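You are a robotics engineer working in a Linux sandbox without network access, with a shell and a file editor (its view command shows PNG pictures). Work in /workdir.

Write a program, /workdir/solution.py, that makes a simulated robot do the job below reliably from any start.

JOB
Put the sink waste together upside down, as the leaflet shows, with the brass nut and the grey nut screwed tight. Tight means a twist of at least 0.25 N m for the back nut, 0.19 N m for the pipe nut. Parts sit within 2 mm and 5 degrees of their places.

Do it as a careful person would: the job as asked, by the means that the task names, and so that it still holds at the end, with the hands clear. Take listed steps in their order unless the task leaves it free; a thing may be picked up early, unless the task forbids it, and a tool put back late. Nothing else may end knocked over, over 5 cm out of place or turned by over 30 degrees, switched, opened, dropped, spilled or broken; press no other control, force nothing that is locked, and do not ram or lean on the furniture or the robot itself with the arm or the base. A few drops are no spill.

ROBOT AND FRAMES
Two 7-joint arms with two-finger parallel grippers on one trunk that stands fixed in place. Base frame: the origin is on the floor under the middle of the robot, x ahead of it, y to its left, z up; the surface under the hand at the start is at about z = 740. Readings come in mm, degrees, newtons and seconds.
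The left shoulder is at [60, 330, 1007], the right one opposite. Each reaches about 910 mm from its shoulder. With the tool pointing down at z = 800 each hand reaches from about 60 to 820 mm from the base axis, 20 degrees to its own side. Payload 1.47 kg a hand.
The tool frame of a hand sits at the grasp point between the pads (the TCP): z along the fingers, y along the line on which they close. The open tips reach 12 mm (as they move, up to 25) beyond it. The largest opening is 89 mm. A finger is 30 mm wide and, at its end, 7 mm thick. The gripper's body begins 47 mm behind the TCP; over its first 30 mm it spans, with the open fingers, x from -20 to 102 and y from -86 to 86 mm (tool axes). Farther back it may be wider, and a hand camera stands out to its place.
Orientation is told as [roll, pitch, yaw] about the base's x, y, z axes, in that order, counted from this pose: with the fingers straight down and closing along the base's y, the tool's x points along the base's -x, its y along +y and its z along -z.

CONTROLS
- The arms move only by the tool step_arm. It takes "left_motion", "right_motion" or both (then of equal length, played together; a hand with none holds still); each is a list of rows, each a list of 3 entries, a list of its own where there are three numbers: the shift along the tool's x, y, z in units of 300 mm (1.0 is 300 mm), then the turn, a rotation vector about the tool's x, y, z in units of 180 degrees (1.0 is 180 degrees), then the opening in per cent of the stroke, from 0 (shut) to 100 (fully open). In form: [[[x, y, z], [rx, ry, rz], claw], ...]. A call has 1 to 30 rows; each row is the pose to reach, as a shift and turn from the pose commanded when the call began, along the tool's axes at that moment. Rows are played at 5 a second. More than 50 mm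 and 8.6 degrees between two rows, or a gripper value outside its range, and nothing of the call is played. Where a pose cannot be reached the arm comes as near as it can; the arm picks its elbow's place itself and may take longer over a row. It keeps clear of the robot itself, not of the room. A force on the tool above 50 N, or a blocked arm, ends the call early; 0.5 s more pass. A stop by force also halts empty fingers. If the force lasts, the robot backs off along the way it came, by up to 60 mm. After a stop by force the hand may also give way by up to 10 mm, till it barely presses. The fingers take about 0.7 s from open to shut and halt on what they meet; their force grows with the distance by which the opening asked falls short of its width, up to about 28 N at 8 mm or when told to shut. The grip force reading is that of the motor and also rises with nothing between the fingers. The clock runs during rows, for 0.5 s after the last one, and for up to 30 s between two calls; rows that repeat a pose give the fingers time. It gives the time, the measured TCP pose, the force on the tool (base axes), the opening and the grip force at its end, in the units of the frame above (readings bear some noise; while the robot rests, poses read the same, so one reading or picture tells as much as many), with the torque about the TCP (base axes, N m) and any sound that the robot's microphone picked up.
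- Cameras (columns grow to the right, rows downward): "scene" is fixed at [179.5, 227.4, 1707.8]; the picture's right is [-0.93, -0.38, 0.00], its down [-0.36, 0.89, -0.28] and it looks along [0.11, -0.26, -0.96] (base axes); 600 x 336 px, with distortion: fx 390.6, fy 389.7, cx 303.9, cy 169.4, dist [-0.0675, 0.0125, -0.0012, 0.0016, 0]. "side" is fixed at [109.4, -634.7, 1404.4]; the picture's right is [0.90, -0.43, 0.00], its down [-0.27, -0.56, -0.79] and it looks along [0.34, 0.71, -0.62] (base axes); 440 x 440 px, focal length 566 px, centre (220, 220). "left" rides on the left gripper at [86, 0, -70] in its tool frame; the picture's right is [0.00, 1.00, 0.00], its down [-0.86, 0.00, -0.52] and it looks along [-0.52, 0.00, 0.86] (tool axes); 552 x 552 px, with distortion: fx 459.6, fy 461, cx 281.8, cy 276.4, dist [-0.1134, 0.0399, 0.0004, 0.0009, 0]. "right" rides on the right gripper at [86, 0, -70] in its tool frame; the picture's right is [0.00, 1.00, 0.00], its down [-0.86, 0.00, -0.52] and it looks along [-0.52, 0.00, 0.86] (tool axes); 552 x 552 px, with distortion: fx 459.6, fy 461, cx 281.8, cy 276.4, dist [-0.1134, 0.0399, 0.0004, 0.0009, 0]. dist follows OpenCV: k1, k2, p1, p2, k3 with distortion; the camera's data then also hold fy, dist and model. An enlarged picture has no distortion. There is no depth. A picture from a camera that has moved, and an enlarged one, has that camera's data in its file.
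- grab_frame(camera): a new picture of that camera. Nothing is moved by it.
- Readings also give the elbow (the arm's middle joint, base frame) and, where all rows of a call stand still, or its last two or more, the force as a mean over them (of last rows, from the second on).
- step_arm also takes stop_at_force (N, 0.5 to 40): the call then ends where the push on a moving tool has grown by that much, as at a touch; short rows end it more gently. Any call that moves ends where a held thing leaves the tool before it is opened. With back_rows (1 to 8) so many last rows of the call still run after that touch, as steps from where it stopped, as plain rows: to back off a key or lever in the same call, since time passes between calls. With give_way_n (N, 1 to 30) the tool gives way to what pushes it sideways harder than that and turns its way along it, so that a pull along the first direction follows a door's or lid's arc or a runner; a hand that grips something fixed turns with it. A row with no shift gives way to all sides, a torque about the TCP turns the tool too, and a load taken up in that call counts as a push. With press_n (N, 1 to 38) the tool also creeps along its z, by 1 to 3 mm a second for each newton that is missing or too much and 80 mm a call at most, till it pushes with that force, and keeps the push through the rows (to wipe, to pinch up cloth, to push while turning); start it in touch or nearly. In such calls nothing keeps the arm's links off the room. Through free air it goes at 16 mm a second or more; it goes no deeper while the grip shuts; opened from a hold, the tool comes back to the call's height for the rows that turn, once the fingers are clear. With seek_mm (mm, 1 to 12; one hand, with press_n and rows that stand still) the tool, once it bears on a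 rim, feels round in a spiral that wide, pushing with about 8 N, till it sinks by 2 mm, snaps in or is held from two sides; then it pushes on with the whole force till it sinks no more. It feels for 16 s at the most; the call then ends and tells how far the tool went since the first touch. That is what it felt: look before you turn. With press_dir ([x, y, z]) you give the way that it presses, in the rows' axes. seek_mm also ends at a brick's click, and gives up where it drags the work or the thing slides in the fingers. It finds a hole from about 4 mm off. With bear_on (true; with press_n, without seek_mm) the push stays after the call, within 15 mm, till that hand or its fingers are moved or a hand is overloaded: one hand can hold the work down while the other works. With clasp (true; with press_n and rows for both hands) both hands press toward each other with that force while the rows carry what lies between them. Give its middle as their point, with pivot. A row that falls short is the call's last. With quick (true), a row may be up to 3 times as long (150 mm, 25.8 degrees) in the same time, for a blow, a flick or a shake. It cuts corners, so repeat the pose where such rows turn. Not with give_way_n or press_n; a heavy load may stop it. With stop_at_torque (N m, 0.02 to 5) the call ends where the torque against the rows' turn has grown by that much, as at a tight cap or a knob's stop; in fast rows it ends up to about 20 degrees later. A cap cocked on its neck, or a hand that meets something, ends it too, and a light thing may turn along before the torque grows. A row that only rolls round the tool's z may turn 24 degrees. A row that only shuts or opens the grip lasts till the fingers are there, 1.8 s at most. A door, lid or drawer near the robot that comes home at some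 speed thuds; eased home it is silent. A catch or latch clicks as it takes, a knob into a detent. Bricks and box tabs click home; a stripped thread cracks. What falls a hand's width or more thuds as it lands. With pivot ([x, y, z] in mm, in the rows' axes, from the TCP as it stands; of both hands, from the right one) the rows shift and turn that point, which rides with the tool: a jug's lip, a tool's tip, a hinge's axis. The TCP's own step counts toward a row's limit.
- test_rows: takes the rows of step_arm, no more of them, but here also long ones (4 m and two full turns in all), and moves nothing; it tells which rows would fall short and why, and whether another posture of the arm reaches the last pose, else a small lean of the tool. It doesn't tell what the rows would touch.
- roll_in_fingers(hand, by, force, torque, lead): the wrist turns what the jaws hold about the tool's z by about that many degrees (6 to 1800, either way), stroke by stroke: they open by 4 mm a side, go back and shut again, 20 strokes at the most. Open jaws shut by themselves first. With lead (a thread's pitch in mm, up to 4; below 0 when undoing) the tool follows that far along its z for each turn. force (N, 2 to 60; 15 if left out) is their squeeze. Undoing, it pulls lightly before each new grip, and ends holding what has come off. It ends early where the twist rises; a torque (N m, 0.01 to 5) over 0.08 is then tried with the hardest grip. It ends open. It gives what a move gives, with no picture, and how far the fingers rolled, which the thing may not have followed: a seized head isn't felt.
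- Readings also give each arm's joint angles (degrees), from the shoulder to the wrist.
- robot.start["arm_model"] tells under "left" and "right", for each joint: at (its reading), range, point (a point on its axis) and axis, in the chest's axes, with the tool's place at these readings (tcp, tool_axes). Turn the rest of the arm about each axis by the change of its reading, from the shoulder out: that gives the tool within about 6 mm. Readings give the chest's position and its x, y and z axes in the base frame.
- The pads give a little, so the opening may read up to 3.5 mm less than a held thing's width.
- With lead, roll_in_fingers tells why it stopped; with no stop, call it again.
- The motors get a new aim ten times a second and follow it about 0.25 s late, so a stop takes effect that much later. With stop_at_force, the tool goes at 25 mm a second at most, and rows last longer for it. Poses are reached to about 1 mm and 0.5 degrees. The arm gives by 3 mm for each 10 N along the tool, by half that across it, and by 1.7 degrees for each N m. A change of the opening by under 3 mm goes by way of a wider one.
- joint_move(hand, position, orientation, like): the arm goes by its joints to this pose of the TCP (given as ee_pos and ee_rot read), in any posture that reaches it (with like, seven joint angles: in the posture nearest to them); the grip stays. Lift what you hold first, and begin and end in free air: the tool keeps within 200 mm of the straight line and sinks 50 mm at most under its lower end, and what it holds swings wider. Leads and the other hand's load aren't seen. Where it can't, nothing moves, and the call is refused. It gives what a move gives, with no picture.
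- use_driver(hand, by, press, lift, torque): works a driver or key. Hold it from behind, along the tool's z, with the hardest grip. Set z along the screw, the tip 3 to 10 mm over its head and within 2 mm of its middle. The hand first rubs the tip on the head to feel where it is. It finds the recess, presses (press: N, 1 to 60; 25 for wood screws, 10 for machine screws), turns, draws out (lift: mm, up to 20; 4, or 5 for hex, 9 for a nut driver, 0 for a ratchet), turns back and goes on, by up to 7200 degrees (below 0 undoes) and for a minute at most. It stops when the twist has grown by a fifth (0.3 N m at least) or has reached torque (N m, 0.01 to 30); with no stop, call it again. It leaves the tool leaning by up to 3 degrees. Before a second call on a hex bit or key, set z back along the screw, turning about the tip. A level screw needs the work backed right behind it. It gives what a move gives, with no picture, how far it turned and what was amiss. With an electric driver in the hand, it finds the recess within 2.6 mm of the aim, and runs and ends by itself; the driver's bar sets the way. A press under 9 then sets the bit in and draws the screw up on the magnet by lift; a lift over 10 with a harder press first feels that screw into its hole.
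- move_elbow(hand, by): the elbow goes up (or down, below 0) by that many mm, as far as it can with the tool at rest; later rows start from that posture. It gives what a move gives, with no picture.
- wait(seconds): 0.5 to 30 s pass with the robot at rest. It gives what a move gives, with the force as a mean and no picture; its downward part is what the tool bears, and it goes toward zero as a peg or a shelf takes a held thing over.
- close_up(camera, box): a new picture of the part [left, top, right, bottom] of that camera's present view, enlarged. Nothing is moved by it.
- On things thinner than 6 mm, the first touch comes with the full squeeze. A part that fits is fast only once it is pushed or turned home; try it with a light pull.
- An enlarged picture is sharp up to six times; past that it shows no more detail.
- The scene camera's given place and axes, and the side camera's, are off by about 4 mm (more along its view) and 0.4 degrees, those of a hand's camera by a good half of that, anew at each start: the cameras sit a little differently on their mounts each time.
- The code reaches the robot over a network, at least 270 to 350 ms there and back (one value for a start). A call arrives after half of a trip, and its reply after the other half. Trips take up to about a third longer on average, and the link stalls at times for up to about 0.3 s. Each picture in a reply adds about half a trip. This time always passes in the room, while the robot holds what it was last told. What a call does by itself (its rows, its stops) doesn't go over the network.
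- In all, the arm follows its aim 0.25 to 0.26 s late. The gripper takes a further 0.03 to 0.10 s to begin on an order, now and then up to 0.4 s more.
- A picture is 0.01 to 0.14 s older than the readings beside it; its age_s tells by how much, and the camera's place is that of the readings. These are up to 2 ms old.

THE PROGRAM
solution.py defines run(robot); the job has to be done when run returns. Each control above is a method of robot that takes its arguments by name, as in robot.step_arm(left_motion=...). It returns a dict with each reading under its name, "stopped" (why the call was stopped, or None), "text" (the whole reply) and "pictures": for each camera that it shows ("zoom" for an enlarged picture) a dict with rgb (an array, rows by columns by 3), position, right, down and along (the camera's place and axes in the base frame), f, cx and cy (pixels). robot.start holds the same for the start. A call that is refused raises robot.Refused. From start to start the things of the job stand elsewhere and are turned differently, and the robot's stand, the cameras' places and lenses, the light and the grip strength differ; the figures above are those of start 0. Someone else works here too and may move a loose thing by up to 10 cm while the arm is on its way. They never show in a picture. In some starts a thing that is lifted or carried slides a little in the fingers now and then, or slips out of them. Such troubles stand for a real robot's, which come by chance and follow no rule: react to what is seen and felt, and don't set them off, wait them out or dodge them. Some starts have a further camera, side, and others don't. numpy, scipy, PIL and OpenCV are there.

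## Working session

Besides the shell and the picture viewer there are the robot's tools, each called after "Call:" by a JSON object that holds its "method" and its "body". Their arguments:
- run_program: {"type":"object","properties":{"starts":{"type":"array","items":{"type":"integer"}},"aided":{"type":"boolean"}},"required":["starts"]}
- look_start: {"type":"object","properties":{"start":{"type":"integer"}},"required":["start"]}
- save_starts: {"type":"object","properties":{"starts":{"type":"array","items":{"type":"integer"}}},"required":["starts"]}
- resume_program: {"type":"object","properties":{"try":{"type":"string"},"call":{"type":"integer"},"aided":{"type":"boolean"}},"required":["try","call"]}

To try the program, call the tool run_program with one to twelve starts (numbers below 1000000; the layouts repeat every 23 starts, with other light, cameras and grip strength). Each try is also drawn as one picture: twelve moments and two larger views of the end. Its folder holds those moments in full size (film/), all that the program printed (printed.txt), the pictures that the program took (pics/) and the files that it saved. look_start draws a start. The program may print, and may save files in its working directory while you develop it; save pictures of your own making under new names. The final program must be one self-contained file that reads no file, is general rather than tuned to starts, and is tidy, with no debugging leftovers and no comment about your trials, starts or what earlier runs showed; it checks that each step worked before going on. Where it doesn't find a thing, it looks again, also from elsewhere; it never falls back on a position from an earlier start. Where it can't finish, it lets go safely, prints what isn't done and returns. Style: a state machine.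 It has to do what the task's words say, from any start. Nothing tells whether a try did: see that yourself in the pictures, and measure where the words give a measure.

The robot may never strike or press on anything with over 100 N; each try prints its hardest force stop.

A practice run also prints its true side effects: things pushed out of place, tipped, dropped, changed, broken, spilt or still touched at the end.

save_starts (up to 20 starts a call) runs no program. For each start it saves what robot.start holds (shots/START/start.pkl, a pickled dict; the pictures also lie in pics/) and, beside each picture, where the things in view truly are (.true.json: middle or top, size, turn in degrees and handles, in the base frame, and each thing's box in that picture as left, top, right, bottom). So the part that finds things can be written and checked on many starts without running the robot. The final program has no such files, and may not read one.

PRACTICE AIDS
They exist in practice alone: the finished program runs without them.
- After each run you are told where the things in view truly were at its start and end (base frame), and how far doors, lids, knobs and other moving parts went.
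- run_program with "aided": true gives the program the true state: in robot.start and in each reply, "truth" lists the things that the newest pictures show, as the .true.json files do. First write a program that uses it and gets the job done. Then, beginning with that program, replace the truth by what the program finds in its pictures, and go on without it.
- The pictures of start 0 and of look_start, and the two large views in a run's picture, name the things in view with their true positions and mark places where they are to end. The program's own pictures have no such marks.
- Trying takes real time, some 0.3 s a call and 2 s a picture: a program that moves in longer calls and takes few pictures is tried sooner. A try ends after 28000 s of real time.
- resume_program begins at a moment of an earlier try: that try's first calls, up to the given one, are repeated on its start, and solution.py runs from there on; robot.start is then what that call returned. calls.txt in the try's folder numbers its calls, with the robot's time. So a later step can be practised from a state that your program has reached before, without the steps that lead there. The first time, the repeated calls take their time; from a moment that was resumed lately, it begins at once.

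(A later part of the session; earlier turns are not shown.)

Call:
{"method": "run_program", "body": {"starts": [69,70,71,72,73,74,76,79,82,84,88,90], "aided": true}}

```text
start 69: the program ran to its end; ended at 990 s after 459 calls; force stops 2, the hardest at 50 N; side effects: none; picture: runs/026_start69/film.png
truly, at the start (base frame, mm): rubber washer middle [430.0, 175.0, 758.0], turned -90.0 degrees; fibre washer middle [335.0, 175.0, 758.0], turned -90.0 degrees; collar seal middle [236.0, 165.0, 747.0], turned 45.0 degrees; tail pipe middle [373.0, -180.0, 795.0], turned 45.0 degrees; trap nut middle [247.0, -183.0, 750.0], turned -47.0 degrees; cone seal middle [321.0, 93.0, 755.0], turned 125.0 degrees; back nut middle [425.0, 87.0, 755.0], turned -90.0 degrees; pipe nut middle [479.0, -26.0, 761.0], turned 149.0 degrees; sink waste middle [380.0, -10.0, 771.0], turned -90.0 degrees; teal cloth middle [383.0, 334.0, 758.0]; parts board middle [380.0, -10.0, 748.0], turned -90.0 degrees; leaflet middle [667.0, -12.0, 873.0], turned -91.0 degrees; linen tray middle [480.0, -390.0, 763.0], turned -90.0 degrees; orange towel middle [624.0, 346.0, 760.0]
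truly, at the end (base frame, mm): rubber washer middle [286.0, -45.0, 751.0], turned 37.0 degrees; fibre washer middle [286.0, -45.0, 755.0], turned 49.0 degrees; collar seal middle [236.0, 165.0, 747.0], turned 45.0 degrees; tail pipe middle [400.0, -166.0, 795.0], turned 46.0 degrees; trap nut middle [247.0, -183.0, 750.0], turned -47.0 degrees; cone seal middle [343.0, 106.0, 755.0], turned 126.0 degrees; back nut middle [285.0, -45.0, 765.0], turned 10.0 degrees; pipe nut middle [503.0, -10.0, 761.0], turned 150.0 degrees; divider middle [390.0, -550.0, 774.0], turned 0.0 degrees; divider middle [390.0, -595.0, 774.0], turned 0.0 degrees; divider middle [390.0, -640.0, 774.0], turned 0.0 degrees; slotted block middle [390.0, -595.0, 749.0], turned 0.0 degrees; teal cloth middle [383.0, 334.0, 758.0]; linen tray middle [480.0, -390.0, 763.0], turned -90.0 degrees
ail pipe': 45.0, 'back nut': 12.0, 'parts board': -90.0}
      l step_3 t967.4 [290.4, -55.1, 786.7] [-0.1, 0.0, -170.0] F [-0.21, -0.02, 0.25] T [0.01, -0.02, 0.0] g 62.1 27.7 q [51, 14, 8, 133, -3, 33, 71]  ["left joints allow a turn about the tool's z of: [290.0, -110.0]", 'stops so far: 2, the hardest at 50 N'] 
      l step_22 t974.7 [295.2, -63.4, 783.4] [0.1, 1.6, 145.7] F [-2.3, 1.6, 34.9] T [0.47, -0.17, 0.34] g 62.1 28.4 q [43, 15, 15, 132, -9, 31, 31]  ["left joints allow a turn about the tool's z of: [240.0, -190.0]", 'stops so far: 2, the hardest at 50 N'] {'press_n': 34.0, 'stop_at_torque': 0.55}
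      l step_7 t977.6 [286.2, -45.4, 765.9] [-1.3, -0.9, -170.7] F [0.9, -0.4, -0.3] T [0.01, -0.03, 0.01] g 78.3 0.0 q [49, 16, 8, 134, -4, 31, 71]  ["left joints allow a turn about the tool's z of: [280.0, -150.0]", 'stops so far: 2, the hardest at 50 N'] 
    REL grip thr 0.55 reached False turned 44 back nut (10.0, [285.0, -45.0, 765.0]) 40.0 rel 30.0 {'tail pipe': 46.0, 'back nut': 10.0, 'parts board': -89.0}
STATE check back nut t977.6 cpu114
      l step_15 t982.2 [292.5, -57.6, 849.3] [0.4, -1.5, 119.3] F [0.05, 0.28, 0.08] T [0.03, -0.01, 0.02] g 88.6 0.1 q [41, 7, 17, 128, -2, 45, 0]  ["left joints allow a turn about the tool's z of: [180.0, -180.0]", 'stops so far: 2, the hardest at 50 N'] 
      l step_4 t983.8 [297.1, -63.6, 868.5] [0.1, -0.1, 120.1] F [0.2, 0.35, 0.25] T [-0.03, -0.01, 0.01] g 88.6 0.1 q [41, 5, 17, 127, -2, 47, 0]  ["left joints allow a turn about the tool's z of: [180.0, -170.0]", 'stops so far: 2, the hardest at 50 N'] 
STATE check_nut back nut t983.8 cpu114
    SEE v100 back nut 0.21 [291.2 -49.4 767.1] tilt 0.0 err [ 6.2 -4.4  2.1] tilt 9
Setback: the back nut is not to be seen on the stack
STATE give_up back nut t983.8 cpu115
STATE recover back nut t983.8 cpu115
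      l step_4 t986.4 [297.1, -62.6, 909.4] [0.1, 0.1, 120.1] F [-0.37, 0.16, 0.67] T [-0.02, 0.03, -0.05] g 88.6 0.0 q [41, 1, 17, 125, 0, 53, 0]  ["left joints allow a turn about the tool's z of: [170.0, -170.0]", 'stops so far: 2, the hardest at 50 N'] 
      l joint0 t989.7 [300.5, 519.6, 1080.5] [-0.3, 0.0, 179.7] F [0.2, -0.3, 0.3] T [0.03, 0.02, 0.03] g 88.6 0.0 q [-37, -33, 0, 128, 0, 84, -37]  ['stops so far: 2, the hardest at 50 N'] 
Not done: the collar seal is not on; the tail pipe is not on; the pipe nut is not on; the trap nut is not on; the cone seal is not on; the back nut is not tight; the pipe nut is not tight
END t 989.7 stack 4 tight 0

start 70: the program ran to its end; ended at 1003 s after 429 calls; force stops 0; side effects: none; picture: runs/026_start70/film.png
truly, at the start (base frame, mm): rubber washer middle [580.0, 125.0, 758.0], turned -90.0 degrees; fibre washer middle [485.0, 125.0, 758.0], turned -90.0 degrees; collar seal middle [399.0, 141.0, 747.0], turned -53.0 degrees; tail pipe middle [389.0, -280.0, 787.0], turned -146.0 degrees; trap nut middle [549.0, -162.0, 758.0], turned -23.0 degrees; cone seal middle [418.0, -124.0, 752.0], turned -74.0 degrees; back nut middle [575.0, 37.0, 755.0], turned -90.0 degrees; pipe nut middle [398.0, -22.0, 753.0], turned -171.0 degrees; teal cloth middle [533.0, 284.0, 758.0]; sink waste middle [530.0, -60.0, 771.0], turned -90.0 degrees; parts board middle [530.0, -60.0, 748.0], turned -90.0 degrees
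truly, at the end (base frame, mm): rubber washer middle [483.0, 29.0, 753.0], turned -9.0 degrees; fibre washer middle [484.0, 29.0, 758.0], turned 20.0 degrees; collar seal middle [399.0, 141.0, 747.0], turned -53.0 degrees; tail pipe middle [389.0, -280.0, 787.0], turned -146.0 degrees; trap nut middle [553.0, -162.0, 758.0], turned -23.0 degrees; cone seal middle [418.0, -124.0, 751.0], turned -74.0 degrees; back nut middle [483.0, 30.0, 767.0], turned -4.0 degrees; pipe nut middle [398.0, -22.0, 753.0], turned -171.0 degrees; sink waste middle [483.0, 30.0, 771.0], turned 22.0 degrees; parts board middle [534.0, -60.0, 748.0], turned -90.0 degrees; teal cloth middle [533.0, 284.0, 758.0]; leaflet middle [828.0, -73.0, 873.0], turned -105.0 degrees; orange towel middle [774.0, 296.0, 760.0]; divider middle [540.0, -600.0, 774.0], turned 0.0 degrees; divider middle [540.0, -645.0, 774.0], turned 0.0 degrees; divider middle [540.0, -690.0, 774.0], turned 0.0 degrees
-5, 114, 3, 39, 63]  ["left joints allow a turn about the tool's z of: [280.0, -150.0]"] 
    REL grip thr 0.4 reached True turned 7 back nut (0.0, [491.0, 18.0, 767.0]) 26.0 rel 26.0 {'tail pipe': -146.0, 'back nut': 0.0, 'parts board': -90.0}
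      l step_3 t978.4 [489.7, 17.9, 784.1] [0.3, 0.0, -150.1] F [0.06, 0.01, 0.24] T [0.06, 0.01, -0.06] g 61.7 27.4 q [40, 26, -5, 114, 3, 39, 63]  ["left joints allow a turn about the tool's z of: [280.0, -150.0]"] 
      l step_22 t986.1 [496.7, 10.4, 783.5] [0.1, 1.4, 165.5] F [-3.3, 0.2, 34.0] T [0.09, 0.23, 0.29] g 61.1 27.8 q [32, 27, 3, 112, -3, 38, 24]  ["left joints allow a turn about the tool's z of: [230.0, -190.0]"] {'press_n': 34.0, 'stop_at_torque': 0.55}
      l step_10 t989.1 [484.1, 22.9, 767.2] [-0.2, -0.4, -150.6] F [-0.6, -1.1, 8.7] T [-0.1, -0.14, -0.16] g 82.7 8.0 q [39, 27, -4, 115, 3, 37, 62]  ["left joints allow a turn about the tool's z of: [280.0, -150.0]"] 
    REL grip thr 0.55 reached False turned 44 back nut (-5.0, [484.0, 29.0, 767.0]) 21.0 rel 26.0 {'tail pipe': -146.0, 'back nut': -5.0, 'parts board': -90.0}
STATE check back nut t989.1 cpu124
      l step_10 t992.8 [490.3, 34.3, 845.9] [-1.1, -0.3, -120.6] F [-0.24, 0.25, 0.26] T [0.0, -0.04, -0.01] g 88.9 0.1 q [43, 19, -9, 113, 4, 49, 90]  ["left joints allow a turn about the tool's z of: [310.0, -90.0]"] 
      l step_4 t994.5 [496.3, 29.6, 868.1] [-0.2, 0.2, -119.8] F [-0.53, 0.06, 0.21] T [0.0, -0.02, 0.0] g 88.9 0.1 q [44, 18, -10, 111, 3, 51, 92]  ["left joints allow a turn about the tool's z of: [280.0, -90.0]"] 
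STATE check_nut back nut t994.5 cpu124
    SEE v96 back nut 0.23 [487.4  18.7 764.3] tilt 0.0 err [  4.4 -11.3  -2.7] tilt 0
Setback: the back nut is not to be seen on the stack
STATE recover back nut t994.5 cpu124
STATE find_stack back nut t994.5 cpu124
      l step_7 t997.9 [483.1, -37.9, 971.8] [0.0, 31.0, -150.1] F [-1.0, 0.3, 0.3] T [0.0, -0.01, -0.01] g 88.9 0.1 q [59, 13, -8, 104, -32, 61, 97]  ["left joints allow a turn about the tool's z of: [270.0, -80.0]"] 
    SEE v98 back nut 0.20 [488.2  21.1 765.4] tilt 0.0 err [ 5.2 -8.9 -1.6] tilt 0
    SEE v99 back nut 0.79 [484.1  28.7 769. ] tilt 0.0 err [ 1.1 -1.3  2. ] tilt 0
STATE check back nut t997.9 cpu126
      l step_6 t1003.2 [496.3, 37.0, 867.4] [0.0, -0.1, -149.8] F [-0.6, 0.2, -0.1] T [0.0, -0.01, 0.0] g 88.9 0.1 q [40, 17, -6, 112, 2, 50, 62]  ["left joints allow a turn about the tool's z of: [250.0, -120.0]"] 
TIME CAP
END t 1003.2 stack 4 tight 0

start 71: the program ran to its end; ended at 988 s after 415 calls; force stops 1, the hardest at 50 N; side effects: none; picture: runs/026_start71/film.png
truly, at the start (base frame, mm): rubber washer middle [430.0, 175.0, 758.0], turned -90.0 degrees; fibre washer middle [335.0, 175.0, 758.0], turned -90.0 degrees; collar seal middle [271.0, -95.0, 752.0], turned -78.0 degrees; tail pipe middle [529.0, -9.0, 758.0], turned -109.0 degrees; trap nut middle [359.0, -148.0, 758.0], turned 119.0 degrees; cone seal middle [238.0, -210.0, 747.0], turned -89.0 degrees; back nut middle [425.0, 87.0, 755.0], turned -90.0 degrees; pipe nut middle [273.0, 31.0, 759.0], turned 21.0 degrees; sink waste middle [380.0, -10.0, 771.0], turned -90.0 degrees; parts board middle [380.0, -10.0, 748.0], turned -90.0 degrees; leaflet middle [680.0, -9.0, 873.0], turned -80.0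 degrees; teal cloth middle [383.0, 334.0, 758.0]; linen tray middle [480.0, -390.0, 763.0], turned -90.0 degrees
truly, at the end (base frame, mm): rubber washer middle [365.0, -24.0, 753.0], turned 120.0 degrees; fibre washer middle [365.0, -26.0, 758.0], turned 119.0 degrees; collar seal middle [366.0, -24.0, 794.0], turned -133.0 degrees; tail pipe middle [366.0, -24.0, 843.0], turned 145.0 degrees; trap nut middle [367.0, -24.0, 819.0], turned 117.0 degrees; cone seal middle [366.0, -24.0, 820.0], turned -87.0 degrees; back nut middle [366.0, -25.0, 767.0], turned 173.0 degrees; pipe nut middle [366.0, -25.0, 796.0], turned -74.0 degrees; divider middle [390.0, -550.0, 774.0], turned 0.0 degrees; divider middle [390.0, -595.0, 774.0], turned 0.0 degrees; divider middle [390.0, -640.0, 774.0], turned 0.0 degrees; slotted block middle [390.0, -595.0, 749.0], turned 0.0 degrees; teal cloth middle [383.0, 334.0, 758.0]; linen tray middle [480.0, -390.0, 763.0], turned -90.0 degrees
  l step_3 t963.3 [238.7, -209.0, 767.3] [-0.2, -0.2, 89.8] F [-0.03, -0.11, -0.01] T [-0.02, 0.0, 0.0] g 41.7 27.7 q [70, 34, 1, 104, -1, 41, -17]  ["left joints allow a turn about the tool's z of: [190.0, -230.0]", 'stops so far: 1, the hardest at 50 N'] 
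STATE align cone seal t963.3 cpu105
      l step_15 t967.6 [366.9, -6.8, 955.6] [-0.1, -0.2, 89.8] F [0.0, -0.3, -0.1] T [0.01, 0.02, 0.0] g 41.7 28.1 q [52, -1, -4, 121, 0, 60, -42]  ["left joints allow a turn about the tool's z of: [130.0, -210.0]", 'stops so far: 1, the hardest at 50 N'] 
    SEE v75 cone seal 0.85 [367.2  -8.2 935.8] tilt 0.7 err [ 0.2 -0.2 -0.2] tilt 1
    SEE v75 tail pipe 0.76 [366.1 -23.9 843.2] tilt 0.4 err [0.1 0.1 0.2] tilt 0
STATE insert cone seal t967.6 cpu106
      l step_6 t970.5 [365.6, -23.2, 922.4] [-0.8, 0.5, 89.8] F [-0.2, 0.2, -0.2] T [0.01, 0.0, -0.01] g 41.7 28.4 q [53, 1, -3, 122, 0, 54, -40]  ["left joints allow a turn about the tool's z of: [130.0, -210.0]", 'stops so far: 1, the hardest at 50 N'] 
      l step_29 t977.1 [365.8, -22.0, 858.1] [-0.5, -0.1, 89.8] F [0.1, 0.0, -0.1] T [-0.02, 0.04, -0.02] g 41.7 27.7 q [52, 7, -3, 127, 0, 45, -41]  ["left joints allow a turn about the tool's z of: [130.0, -220.0]", 'stops so far: 1, the hardest at 50 N'] {'stop_at_force': 7}
      l step_3 t978.8 [365.8, -21.9, 858.0] [-0.5, -0.1, 89.8] F [-0.31, 0.23, 0.3] T [-0.01, 0.01, 0.01] g 57.9 0.1 q [52, 7, -3, 127, 0, 45, -41]  ["left joints allow a turn about the tool's z of: [130.0, -220.0]", 'stops so far: 1, the hardest at 50 N'] 
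STATE check cone seal t978.8 cpu106
      l step_9 t982.0 [364.8, -56.6, 945.6] [-0.2, -0.2, 89.8] F [-0.1, -0.16, 0.23] T [-0.01, 0.0, -0.01] g 88.2 0.1 q [52, 5, -1, 114, 0, 60, -38]  ["left joints allow a turn about the tool's z of: [130.0, -210.0]", 'stops so far: 1, the hardest at 50 N'] 
    SEE v76 cone seal 0.85 [365.7 -23.6 821. ] tilt 0.7 err [-0.3  0.4  1. ] tilt 0
STATE finish cone seal t982.0 cpu106
      l step_3 t984.5 [365.3, -57.3, 957.2] [-0.2, -0.1, 89.9] F [-0.05, -0.11, 0.32] T [-0.03, 0.01, 0.01] g 88.2 0.1 q [52, 5, -1, 112, 0, 62, -38]  ["left joints allow a turn about the tool's z of: [130.0, -210.0]", 'stops so far: 1, the hardest at 50 N'] 
      l joint0 t987.4 [299.9, 519.6, 1080.0] [0.0, 0.1, -180.0] F [0.2, 0.2, -0.4] T [-0.04, 0.01, -0.01] g 88.2 0.0 q [-37, -33, 0, 128, 0, 84, -38]  ['stops so far: 1, the hardest at 50 N'] 
The sink waste is put together, and both nuts are tight.
END t 987.4 stack 9 tight 2

start 72: the program ran to its end; ended at 40 s after 22 calls; force stops 0; side effects: none; picture: runs/026_start72/film.png
truly, at the start (base frame, mm): rubber washer middle [630.0, 75.0, 758.0], turned -90.0 degrees; fibre washer middle [535.0, 75.0, 758.0], turned -90.0 degrees; collar seal middle [473.0, -38.0, 753.0], turned -99.0 degrees; tail pipe middle [491.0, -299.0, 795.0], turned -62.0 degrees; trap nut middle [670.0, -111.0, 758.0], turned 9.0 degrees; cone seal middle [695.0, -302.0, 752.0], turned -81.0 degrees; back nut middle [625.0, -13.0, 755.0], turned -90.0 degrees; pipe nut middle [467.0, -141.0, 758.0], turned 103.0 degrees; sink waste middle [580.0, -110.0, 771.0], turned -90.0 degrees; teal cloth middle [583.0, 234.0, 758.0]; parts board middle [580.0, -110.0, 748.0], turned -90.0 degrees
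truly, at the end (base frame, mm): rubber washer middle [630.0, 75.0, 758.0], turned -90.0 degrees; fibre washer middle [535.0, 75.0, 758.0], turned -90.0 degrees; collar seal middle [473.0, -38.0, 753.0], turned -99.0 degrees; tail pipe middle [491.0, -299.0, 795.0], turned -62.0 degrees; trap nut middle [670.0, -111.0, 758.0], turned 9.0 degrees; cone seal middle [695.0, -302.0, 752.0], turned -81.0 degrees; back nut middle [625.0, -13.0, 755.0], turned -90.0 degrees; pipe nut middle [467.0, -141.0, 758.0], turned 103.0 degrees; divider middle [590.0, -650.0, 774.0], turned 0.0 degrees
ght joints allow a turn about the tool's z of: [150.0, -220.0]"] 
    SEE v7 sink waste 0.75 [ 580.3 -109.1  769. ] tilt 0.0 err [ 0.3  0.9 -2. ] tilt 0
      r step_3 t31.2 [591.1, -166.5, 907.4] [0.0, 0.1, 160.0] F [-0.22, -0.02, 0.21] T [-0.02, -0.01, 0.0] g 88.9 0.0 q [24, 19, -7, 101, 3, 58, 35]  ["right joints allow a turn about the tool's z of: [150.0, -220.0]"] 
      r joint0 t33.2 [689.8, -135.3, 956.0] [0.2, -0.2, 114.9] F [-1.3, 0.9, 0.0] T [0.01, 0.01, 0.02] g 88.9 0.0 q [17, 41, -1, 59, 0, 79, 81]   
    SEE v8 sink waste 0.73 [ 580.3 -109.   769.1] tilt 0.0 err [ 0.3  1.  -1.9] tilt 0
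    MOUNT 6 [ 0.6  0.8 -2. ] [ 1.9 -1.1 -0.7] [ 580.4 -109.6  771.3] miss 0.07
STATE calibrate None t33.2 cpu7
      r joint0 t37.9 [299.6, -520.6, 1079.8] [-0.1, 0.0, -179.9] F [0.1, 0.5, -0.5] T [0.04, -0.05, 0.0] g 88.9 0.0 q [-37, -33, -1, 128, 0, 84, -38]   
Setback: the left arm has no clear way
STATE recover None t37.9 cpu7
STATE calibrate None t37.9 cpu7
Setback: the left arm has no clear way
STATE recover None t37.9 cpu8
STATE calibrate None t37.9 cpu8
Setback: the left arm has no clear way
STATE recover None t37.9 cpu8
STATE calibrate None t37.9 cpu8
Setback: the left arm has no clear way
STATE recover None t37.9 cpu8
STATE calibrate None t37.9 cpu8
Setback: the left arm has no clear way
STATE recover None t37.9 cpu8
STATE calibrate None t37.9 cpu8
Setback: the left arm has no clear way
STATE recover None t37.9 cpu8
STATE calibrate None t37.9 cpu8
Setback: the left arm has no clear way
STATE recover None t37.9 cpu8
STATE calibrate None t37.9 cpu8
Setback: the left arm has no clear way
STATE recover None t37.9 cpu8
STATE calibrate None t37.9 cpu8
Setback: the left arm has no clear way
STATE recover None t37.9 cpu8
STATE calibrate None t37.9 cpu8
Setback: the left arm has no clear way
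STATE recover None t37.9 cpu8
STATE calibrate None t37.9 cpu8
Setback: the left arm has no clear way
STATE give_up None t37.9 cpu8
STATE recover None t37.9 cpu8
      l step_2 t39.6 [300.0, 519.7, 1080.2] [0.1, -0.1, 180.0] F [-0.01, 0.07, -0.03] T [-0.01, -0.02, -0.02] g 89.2 0.0 q [-37, -33, 0, 128, 0, 85, -37]  ["left joints allow a turn about the tool's z of: [220.0, -300.0]"] 
Not done: the rubber washer is not on; the fibre washer is not on; the back nut is not on; the collar seal is not on; the tail pipe is not on; the pipe nut is not on; the trap nut is not on; the cone seal is not on; the back nut is not tight; the pipe nut is not tight
END t 39.6 stack 1 tight 0

start 73: the program ran to its end; ended at 1003 s after 429 calls; force stops 3, the hardest at 50 N; side effects: none; picture: runs/026_start73/film.png
truly, at the start (base frame, mm): rubber washer middle [430.0, 175.0, 758.0], turned -90.0 degrees; fibre washer middle [335.0, 175.0, 758.0], turned -90.0 degrees; collar seal middle [283.0, -49.0, 755.0], turned 109.0 degrees; tail pipe middle [464.0, -54.0, 795.0], turned 36.0 degrees; trap nut middle [468.0, -202.0, 758.0], turned -66.0 degrees; cone seal middle [351.0, -162.0, 755.0], turned -26.0 degrees; back nut middle [425.0, 87.0, 755.0], turned -90.0 degrees; pipe nut middle [262.0, -176.0, 758.0], turned 13.0 degrees; teal cloth middle [383.0, 334.0, 758.0]; sink waste middle [380.0, -10.0, 771.0], turned -90.0 degrees; parts board middle [380.0, -10.0, 748.0], turned -90.0 degrees; orange towel middle [624.0, 346.0, 760.0]; leaflet middle [660.0, -45.0, 873.0], turned -95.0 degrees; linen tray middle [480.0, -390.0, 763.0], turned -90.0 degrees
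truly, at the end (base frame, mm): rubber washer middle [308.0, -51.0, 753.0], turned 144.0 degrees; fibre washer middle [308.0, -51.0, 758.0], turned -173.0 degrees; collar seal middle [309.0, -50.0, 794.0], turned 93.0 degrees; tail pipe middle [309.0, -50.0, 843.0], turned 49.0 degrees; trap nut middle [469.0, -199.0, 758.0], turned -66.0 degrees; cone seal middle [352.0, -159.0, 755.0], turned -26.0 degrees; back nut middle [309.0, -51.0, 767.0], turned -149.0 degrees; pipe nut middle [309.0, -51.0, 805.0], turned -62.0 degrees; sink waste middle [309.0, -51.0, 771.0], turned -154.0 degrees; parts board middle [381.0, -7.0, 748.0], turned -90.0 degrees; divider middle [390.0, -550.0, 774.0], turned 0.0 degrees; divider middle [390.0, -595.0, 774.0], turned 0.0 degrees; divider middle [390.0, -640.0, 774.0], turned 0.0 degrees; leaflet middle [660.0, -45.0, 873.0], turned -95.0 degrees; slotted block middle [390.0, -595.0, 749.0], turned 0.0 degrees; teal cloth middle [383.0, 334.0, 758.0]
[0.02, 0.02, 0.0] g 88.7 0.2 q [54, 0, -1, 123, 0, 56, 82]  ["left joints allow a turn about the tool's z of: [250.0, -90.0]", 'stops so far: 3, the hardest at 50 N'] 
    SEE v96 pipe nut 0.78 [309.4 -51.5 806.1] tilt 0.4 err [-0.6  0.5  1.1] tilt 0
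STATE reach_nut pipe nut t977.2 cpu130
      l step_4 t980.4 [338.1, -33.2, 963.5] [0.3, 0.0, -149.9] F [-0.21, 0.11, 0.28] T [-0.01, 0.0, -0.03] g 88.7 0.1 q [54, -2, -1, 120, 0, 61, 82]  ["left joints allow a turn about the tool's z of: [250.0, -90.0]", 'stops so far: 3, the hardest at 50 N'] 
      l joint0 t984.9 [309.7, 3.0, 969.7] [0.0, 43.0, 89.9] F [-0.1, 0.2, -0.1] T [0.02, 0.02, 0.0] g 88.7 0.1 q [43, -26, -1, 153, 57, 36, -90]  ['stops so far: 3, the hardest at 50 N'] 
      l step_4 t986.5 [309.6, 2.4, 918.8] [0.1, 43.0, 90.0] F [-0.8, 0.3, -0.6] T [-0.04, 0.0, 0.0] g 68.9 0.1 q [47, -19, -2, 155, 69, 30, -103]  ["left joints allow a turn about the tool's z of: [70.0, -280.0]", 'stops so far: 3, the hardest at 50 N'] 
      l step_3 t989.6 [307.9, 3.6, 870.3] [0.1, 43.0, 90.0] F [0.5, -0.6, 0.4] T [-0.02, 0.04, -0.01] g 68.9 0.0 q [49, -11, -4, 154, 83, 28, -119]  ["left joints allow a turn about the tool's z of: [50.0, -290.0]", 'stops so far: 3, the hardest at 50 N'] {'stop_at_force': 10}
    SEE v97 tail pipe 0.84 [309.2 -50.5 843.6] tilt 0.0 err [-0.8  0.5  0.6] tilt 0
      l step_7 t992.4 [310.9, -41.0, 854.4] [0.1, 43.0, 90.0] F [-0.3, 0.2, -0.1] T [0.03, -0.02, 0.0] g 68.9 0.0 q [52, -2, -1, 147, 92, 25, -123]  ["left joints allow a turn about the tool's z of: [50.0, -300.0]", 'stops so far: 3, the hardest at 50 N'] 
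      l step_9 t995.0 [309.3, -41.0, 821.7] [0.1, 43.0, 90.0] F [0.3, -0.2, 0.2] T [0.01, -0.03, 0.01] g 68.9 0.0 q [51, 3, 0, 146, 102, 26, -134]  ["left joints allow a turn about the tool's z of: [40.0, -310.0]", 'stops so far: 3, the hardest at 50 N'] {'stop_at_force': 6}
STATE screw pipe nut t995.0 cpu131
      l step_14 t999.1 [321.6, -52.8, 820.6] [-0.4, 43.2, -0.2] F [0.7, 1.8, 15.0] T [-0.05, 0.1, 0.02] g 53.5 24.1 q [44, 34, -3, 97, 29, 84, -151]  ["left joints allow a turn about the tool's z of: [30.0, -350.0]", 'stops so far: 3, the hardest at 50 N'] {'stop_at_torque': 0.1}
      l step_15 t1003.1 [309.2, -40.8, 820.0] [0.2, 43.3, 90.1] F [-0.9, -0.8, -0.5] T [0.01, 0.02, -0.02] g 69.0 0.1 q [47, 4, 2, 146, 102, 26, -134]  ["left joints allow a turn about the tool's z of: [40.0, -310.0]", 'stops so far: 3, the hardest at 50 N'] 
TIME CAP
END t 1003.1 stack 7 tight 1

start 74: the program ran to its end; ended at 1004 s after 436 calls; force stops 1, the hardest at 50 N; side effects: sw nut is still touched; picture: runs/026_start74/film.png
truly, at the start (base frame, mm): rubber washer middle [430.0, 175.0, 758.0], turned -90.0 degrees; fibre washer middle [335.0, 175.0, 758.0], turned -90.0 degrees; collar seal middle [296.0, 6.0, 755.0], turned -117.0 degrees; tail pipe middle [229.0, -109.0, 787.0], turned -88.0 degrees; trap nut middle [416.0, -185.0, 758.0], turned 88.0 degrees; cone seal middle [269.0, -198.0, 752.0], turned 151.0 degrees; back nut middle [380.0, 85.0, 755.0], turned 16.0 degrees; pipe nut middle [484.0, -97.0, 760.0], turned 145.0 degrees; sink waste middle [380.0, -10.0, 771.0], turned -90.0 degrees; leaflet middle [643.0, -41.0, 873.0], turned -88.0 degrees; parts board middle [380.0, -10.0, 748.0], turned -90.0 degrees; linen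 tray middle [480.0, -390.0, 763.0], turned -90.0 degrees; teal cloth middle [383.0, 334.0, 758.0]
truly, at the end (base frame, mm): rubber washer middle [295.0, -53.0, 753.0], turned 154.0 degrees; fibre washer middle [295.0, -53.0, 758.0], turned 151.0 degrees; collar seal middle [296.0, -53.0, 794.0], turned -141.0 degrees; tail pipe middle [297.0, -54.0, 843.0], turned -74.0 degrees; trap nut middle [416.0, -181.0, 758.0], turned 88.0 degrees; cone seal middle [266.0, -195.0, 752.0], turned 157.0 degrees; back nut middle [296.0, -53.0, 767.0], turned -64.0 degrees; pipe nut middle [298.0, -54.0, 826.0], turned 145.0 degrees; sink waste middle [296.0, -53.0, 771.0], turned -159.0 degrees; parts board middle [381.0, -6.0, 748.0], turned -90.0 degrees; leaflet middle [643.0, -41.0, 873.0], turned -88.0 degrees; teal cloth middle [383.0, 334.0, 758.0]; linen tray middle [480.0, -390.0, 763.0], turned -90.0 degrees
, 829.3] [-7.5, 12.6, -30.5] F [-0.1, 0.4, -0.6] T [-0.01, -0.05, 0.0] g 68.4 0.1 q [26, 24, 0, 106, 7, 62, -128]  ["right joints allow a turn about the tool's z of: [330.0, -50.0]", 'stops so far: 1, the hardest at 50 N'] 
    SEE v97 pipe nut 0.84 [490.  -93.  760.3] tilt 14.4 err [-0.   0.   1.3] tilt 14
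STATE grasp pipe nut t982.3 cpu134
      r step_4 t984.7 [495.0, -93.8, 814.2] [-6.8, 12.4, -30.3] F [0.1, 0.0, 0.2] T [-0.01, 0.01, 0.02] g 68.4 0.0 q [26, 25, 0, 108, 7, 59, -129]  ["right joints allow a turn about the tool's z of: [330.0, -50.0]", 'stops so far: 1, the hardest at 50 N'] 
      r step_9 t987.3 [494.8, -92.5, 780.7] [-7.5, 12.6, -30.9] F [0.0, 0.6, 0.0] T [0.0, 0.0, -0.02] g 68.4 0.1 q [27, 29, -1, 108, 8, 56, -129]  ["right joints allow a turn about the tool's z of: [330.0, -90.0]", 'stops so far: 1, the hardest at 50 N'] {'stop_at_force': 6}
      r step_3 t988.9 [494.8, -92.5, 780.9] [-7.5, 12.6, -30.9] F [-0.01, 0.06, 0.23] T [-0.03, -0.04, 0.01] g 53.5 28.0 q [27, 29, -1, 108, 8, 56, -129]  ["right joints allow a turn about the tool's z of: [330.0, -90.0]", 'stops so far: 1, the hardest at 50 N'] 
STATE align pipe nut t988.9 cpu134
      r step_12 t992.7 [308.4, -61.6, 963.2] [-0.4, 0.3, -30.3] F [0.5, 0.8, 0.1] T [0.02, 0.01, -0.01] g 53.5 27.1 q [37, -19, 9, 137, 3, 62, -105]  ["right joints allow a turn about the tool's z of: [330.0, -80.0]", 'stops so far: 1, the hardest at 50 N'] 
    SEE v98 pipe nut 0.77 [309.  -62.  941.8] tilt 0.5 err [-0.  -0.   0.8] tilt 0
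    SEE v98 tail pipe 0.75 [296.2 -54.1 844.3] tilt 0.2 err [ 0.2 -0.1  1.3] tilt 0
STATE insert pipe nut t992.7 cpu135
      r step_6 t995.5 [295.5, -52.9, 930.8] [-0.1, 0.7, -30.3] F [-0.5, -1.0, -0.7] T [0.01, -0.01, -0.01] g 53.5 27.5 q [38, -18, 10, 141, 4, 56, -104]  ["right joints allow a turn about the tool's z of: [320.0, -80.0]", 'stops so far: 1, the hardest at 50 N'] 
      r step_18 t999.9 [296.8, -53.9, 890.3] [-0.1, 0.7, -30.3] F [0.1, 0.0, -0.3] T [-0.02, 0.01, 0.0] g 53.5 27.7 q [38, -14, 10, 145, 4, 49, -104]  ["right joints allow a turn about the tool's z of: [320.0, -70.0]", 'stops so far: 1, the hardest at 50 N'] {'stop_at_force': 7}
      r step_18 t1004.3 [296.7, -53.2, 848.6] [-0.1, 0.7, -30.3] F [0.7, -0.9, -0.4] T [0.0, 0.01, -0.03] g 53.5 28.1 q [37, -9, 11, 148, 3, 41, -103]  ["right joints allow a turn about the tool's z of: [320.0, -70.0]", 'stops so far: 1, the hardest at 50 N'] {'stop_at_force': 7}
TIME CAP
END t 1004.3 stack 6 tight 1

start 76: the program ran to its end; ended at 933 s after 381 calls; force stops 1, the hardest at 50 N; side effects: none; picture: runs/026_start76/film.png
truly, at the start (base frame, mm): rubber washer middle [480.0, 225.0, 758.0], turned -90.0 degrees; fibre washer middle [385.0, 225.0, 758.0], turned -90.0 degrees; collar seal middle [344.0, 125.0, 755.0], turned 178.0 degrees; tail pipe middle [268.0, -50.0, 758.0], turned 95.0 degrees; trap nut middle [522.0, -163.0, 758.0], turned 131.0 degrees; cone seal middle [433.0, -79.0, 755.0], turned -74.0 degrees; back nut middle [535.0, 93.0, 755.0], turned 177.0 degrees; pipe nut middle [308.0, -122.0, 757.0], turned -177.0 degrees; sink waste middle [430.0, 40.0, 771.0], turned -90.0 degrees; parts board middle [430.0, 40.0, 748.0], turned -90.0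 degrees; teal cloth middle [433.0, 384.0, 758.0]; leaflet middle [696.0, 17.0, 873.0], turned -93.0 degrees; linen tray middle [530.0, -340.0, 763.0], turned -90.0 degrees
truly, at the end (base frame, mm): rubber washer middle [408.0, 22.0, 753.0], turned -83.0 degrees; fibre washer middle [407.0, 21.0, 758.0], turned -129.0 degrees; collar seal middle [408.0, 22.0, 794.0], turned 32.0 degrees; tail pipe middle [408.0, 22.0, 843.0], turned 0.0 degrees; trap nut middle [407.0, 23.0, 819.0], turned 87.0 degrees; cone seal middle [407.0, 22.0, 820.0], turned -48.0 degrees; back nut middle [408.0, 22.0, 767.0], turned 179.0 degrees; pipe nut middle [408.0, 22.0, 796.0], turned 87.0 degrees; divider middle [440.0, -500.0, 774.0], turned 0.0 degrees; divider middle [440.0, -545.0, 774.0], turned 0.0 degrees; divider middle [440.0, -590.0, 774.0], turned 0.0 degrees; slotted block middle [440.0, -545.0, 749.0], turned 0.0 degrees; teal cloth middle [433.0, 384.0, 758.0]; linen tray middle [530.0, -340.0, 763.0], turned -90.0 degrees
 {'stop_at_force': 6}
      l step_3 t908.6 [435.7, -78.9, 774.1] [-0.2, 0.3, -135.4] F [-0.08, 0.03, -0.11] T [-0.02, 0.0, 0.01] g 40.9 27.6 q [44, 31, 3, 107, -3, 41, 94]  ["left joints allow a turn about the tool's z of: [300.0, -120.0]", 'stops so far: 1, the hardest at 50 N'] 
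STATE align cone seal t908.6 cpu120
      l step_11 t912.2 [404.9, 9.8, 956.2] [0.0, 0.2, -105.4] F [0.4, 0.0, -0.9] T [0.04, 0.03, 0.01] g 40.9 28.0 q [42, 0, 0, 117, 0, 61, 117]  ["left joints allow a turn about the tool's z of: [290.0, -50.0]", 'stops so far: 1, the hardest at 50 N'] 
    SEE v73 cone seal 0.80 [405.7   8.9 937.7] tilt 0.9 err [ 0.7 -0.1 -0.3] tilt 1
    SEE v73 tail pipe 0.70 [408.9  22.7 843.7] tilt 0.6 err [0.9 0.7 0.7] tilt 0
STATE insert cone seal t912.2 cpu121
      l step_6 t915.0 [407.8, 22.6, 920.9] [0.4, 0.7, -105.5] F [-0.5, -0.3, -0.5] T [-0.03, 0.01, -0.03] g 40.9 28.0 q [41, 1, 0, 122, -1, 55, 116]  ["left joints allow a turn about the tool's z of: [290.0, -50.0]", 'stops so far: 1, the hardest at 50 N'] 
      l step_28 t921.5 [408.0, 22.9, 857.3] [0.9, 0.8, -105.5] F [0.3, 0.2, -0.1] T [-0.03, -0.03, -0.01] g 40.9 28.3 q [41, 7, 0, 127, -1, 44, 117]  ["left joints allow a turn about the tool's z of: [290.0, -60.0]", 'stops so far: 1, the hardest at 50 N'] {'stop_at_force': 7}
      l step_3 t923.2 [408.0, 22.9, 857.4] [0.9, 0.8, -105.2] F [0.01, 0.0, 0.29] T [0.01, 0.02, 0.0] g 57.2 0.0 q [41, 7, 0, 127, -1, 44, 117]  ["left joints allow a turn about the tool's z of: [290.0, -60.0]", 'stops so far: 1, the hardest at 50 N'] 
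STATE check cone seal t923.2 cpu121
      l step_9 t926.2 [408.3, 55.5, 946.2] [0.1, 0.0, -90.0] F [-0.19, 0.19, 0.2] T [-0.01, -0.01, 0.0] g 88.9 0.1 q [38, -3, 0, 124, 0, 58, 128]  ["left joints allow a turn about the tool's z of: [300.0, -40.0]", 'stops so far: 1, the hardest at 50 N'] 
    SEE v74 cone seal 0.86 [408.6  23.7 821.4] tilt 0.6 err [1.6 1.7 1.4] tilt 0
STATE finish cone seal t926.2 cpu121
      l step_3 t928.9 [408.2, 55.8, 956.7] [0.1, 0.0, -90.1] F [0.07, 0.11, 0.25] T [0.0, 0.0, 0.0] g 88.9 0.1 q [38, -4, 0, 123, 0, 60, 128]  ["left joints allow a turn about the tool's z of: [300.0, -40.0]", 'stops so far: 1, the hardest at 50 N'] 
      l joint0 t933.2 [299.8, 520.1, 1080.4] [0.1, 0.2, -179.9] F [0.1, -0.8, -0.2] T [0.0, -0.01, 0.01] g 88.9 0.0 q [-37, -33, 0, 128, 0, 84, -37]  ['stops so far: 1, the hardest at 50 N'] 
The sink waste is put together, and both nuts are tight.
END t 933.2 stack 9 tight 2

start 79: the program ran to its end; ended at 887 s after 333 calls; force stops 1, the hardest at 50 N; side effects: none; picture: runs/026_start79/film.png
truly, at the start (base frame, mm): rubber washer middle [480.0, 175.0, 758.0], turned -90.0 degrees; fibre washer middle [385.0, 175.0, 758.0], turned -90.0 degrees; collar seal middle [535.0, 54.0, 754.0], turned 39.0 degrees; tail pipe middle [276.0, -164.0, 758.0], turned -87.0 degrees; trap nut middle [425.0, -203.0, 758.0], turned 81.0 degrees; cone seal middle [322.0, 13.0, 753.0], turned -40.0 degrees; back nut middle [509.0, -115.0, 755.0], turned 69.0 degrees; pipe nut middle [508.0, -233.0, 761.0], turned -174.0 degrees; sink waste middle [430.0, -10.0, 771.0], turned -90.0 degrees; teal cloth middle [433.0, 334.0, 758.0]; parts board middle [430.0, -10.0, 748.0], turned -90.0 degrees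; leaflet middle [698.0, -31.0, 873.0], turned -92.0 degrees; linen tray middle [530.0, -390.0, 763.0], turned -90.0 degrees; orange towel middle [674.0, 346.0, 760.0]
truly, at the end (base frame, mm): rubber washer middle [421.0, -4.0, 753.0], turned 155.0 degrees; fibre washer middle [422.0, -4.0, 758.0], turned 126.0 degrees; collar seal middle [421.0, -5.0, 794.0], turned -70.0 degrees; tail pipe middle [421.0, -5.0, 843.0], turned -160.0 degrees; trap nut middle [421.0, -5.0, 819.0], turned 65.0 degrees; cone seal middle [420.0, -5.0, 820.0], turned -2.0 degrees; back nut middle [421.0, -5.0, 767.0], turned -35.0 degrees; pipe nut middle [421.0, -5.0, 796.0], turned 85.0 degrees; divider middle [440.0, -550.0, 774.0], turned 0.0 degrees; divider middle [440.0, -595.0, 774.0], turned 0.0 degrees; divider middle [440.0, -640.0, 774.0], turned 0.0 degrees; slotted block middle [440.0, -595.0, 749.0], turned 0.0 degrees; teal cloth middle [433.0, 334.0, 758.0]; linen tray middle [530.0, -390.0, 763.0], turned -90.0 degrees
': 6}
      l step_3 t864.5 [319.3, 12.2, 772.0] [0.5, -6.4, -1.4] F [0.07, 0.05, -0.1] T [0.03, 0.0, 0.0] g 41.3 27.7 q [33, 10, 17, 144, -20, 23, -112]  ["left joints allow a turn about the tool's z of: [90.0, -300.0]", 'stops so far: 1, the hardest at 50 N'] 
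STATE align cone seal t864.5 cpu116
      l step_13 t868.4 [424.3, -5.7, 937.4] [0.2, 10.1, 28.6] F [-0.1, -1.7, 0.3] T [-0.01, 0.02, -0.01] g 41.0 27.5 q [26, 9, 13, 110, 7, 64, -115]  ["left joints allow a turn about the tool's z of: [60.0, -290.0]", 'stops so far: 1, the hardest at 50 N'] 
    SEE v67 cone seal 0.93 [422.   -7.5 918.2] tilt 1.9 err [ 1.  -0.5  0.2] tilt 2
    SEE v67 tail pipe 0.81 [421.1  -5.5 843.5] tilt 0.1 err [ 1.1 -0.5  0.5] tilt 0
STATE insert cone seal t868.4 cpu117
      l step_4 t870.8 [422.9, -4.3, 920.9] [1.6, 11.4, 28.7] F [1.1, -0.1, 0.0] T [0.0, -0.01, 0.03] g 41.0 27.5 q [25, 11, 13, 110, 8, 64, -116]  ["left joints allow a turn about the tool's z of: [60.0, -290.0]", 'stops so far: 1, the hardest at 50 N'] 
      l step_27 t877.0 [423.9, -3.3, 859.8] [2.0, 10.9, 29.1] F [0.0, 0.4, 0.4] T [-0.01, -0.01, -0.02] g 41.0 27.0 q [29, 16, 10, 114, 7, 55, -116]  ["left joints allow a turn about the tool's z of: [60.0, -300.0]", 'stops so far: 1, the hardest at 50 N'] {'stop_at_force': 7}
      l step_3 t878.6 [424.0, -3.3, 860.1] [2.0, 10.9, 29.1] F [-0.01, 0.14, 0.07] T [0.0, 0.02, 0.03] g 57.8 0.1 q [29, 16, 10, 114, 7, 55, -116]  ["left joints allow a turn about the tool's z of: [60.0, -300.0]", 'stops so far: 1, the hardest at 50 N'] 
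STATE check cone seal t878.6 cpu117
      l step_9 t881.6 [392.8, -22.8, 946.4] [0.0, 0.0, 29.9] F [-0.24, -0.26, 0.12] T [0.01, 0.03, -0.03] g 88.9 0.1 q [33, 4, 13, 115, -1, 60, -102]  ["left joints allow a turn about the tool's z of: [70.0, -270.0]", 'stops so far: 1, the hardest at 50 N'] 
    SEE v68 cone seal 0.94 [419.8  -5.9 821.5] tilt 0.7 err [-0.2 -0.9  1.5] tilt 0
STATE finish cone seal t881.6 cpu118
      l step_3 t884.0 [392.8, -22.2, 957.0] [0.0, 0.0, 29.9] F [-0.04, -0.16, 0.25] T [0.0, 0.0, 0.04] g 88.9 0.0 q [33, 3, 13, 114, 0, 62, -102]  ["left joints allow a turn about the tool's z of: [70.0, -270.0]", 'stops so far: 1, the hardest at 50 N'] 
      l joint0 t886.4 [299.0, 520.4, 1080.2] [0.3, 0.1, -179.8] F [0.1, 0.7, -0.2] T [-0.01, 0.02, -0.02] g 88.9 0.1 q [-37, -33, 0, 128, 0, 85, -38]  ['stops so far: 1, the hardest at 50 N'] 
The sink waste is put together, and both nuts are tight.
END t 886.4 stack 9 tight 2

start 82: the program ran to its end; ended at 1007 s after 422 calls; force stops 1, the hardest at 50 N; side effects: none; picture: runs/026_start82/film.png
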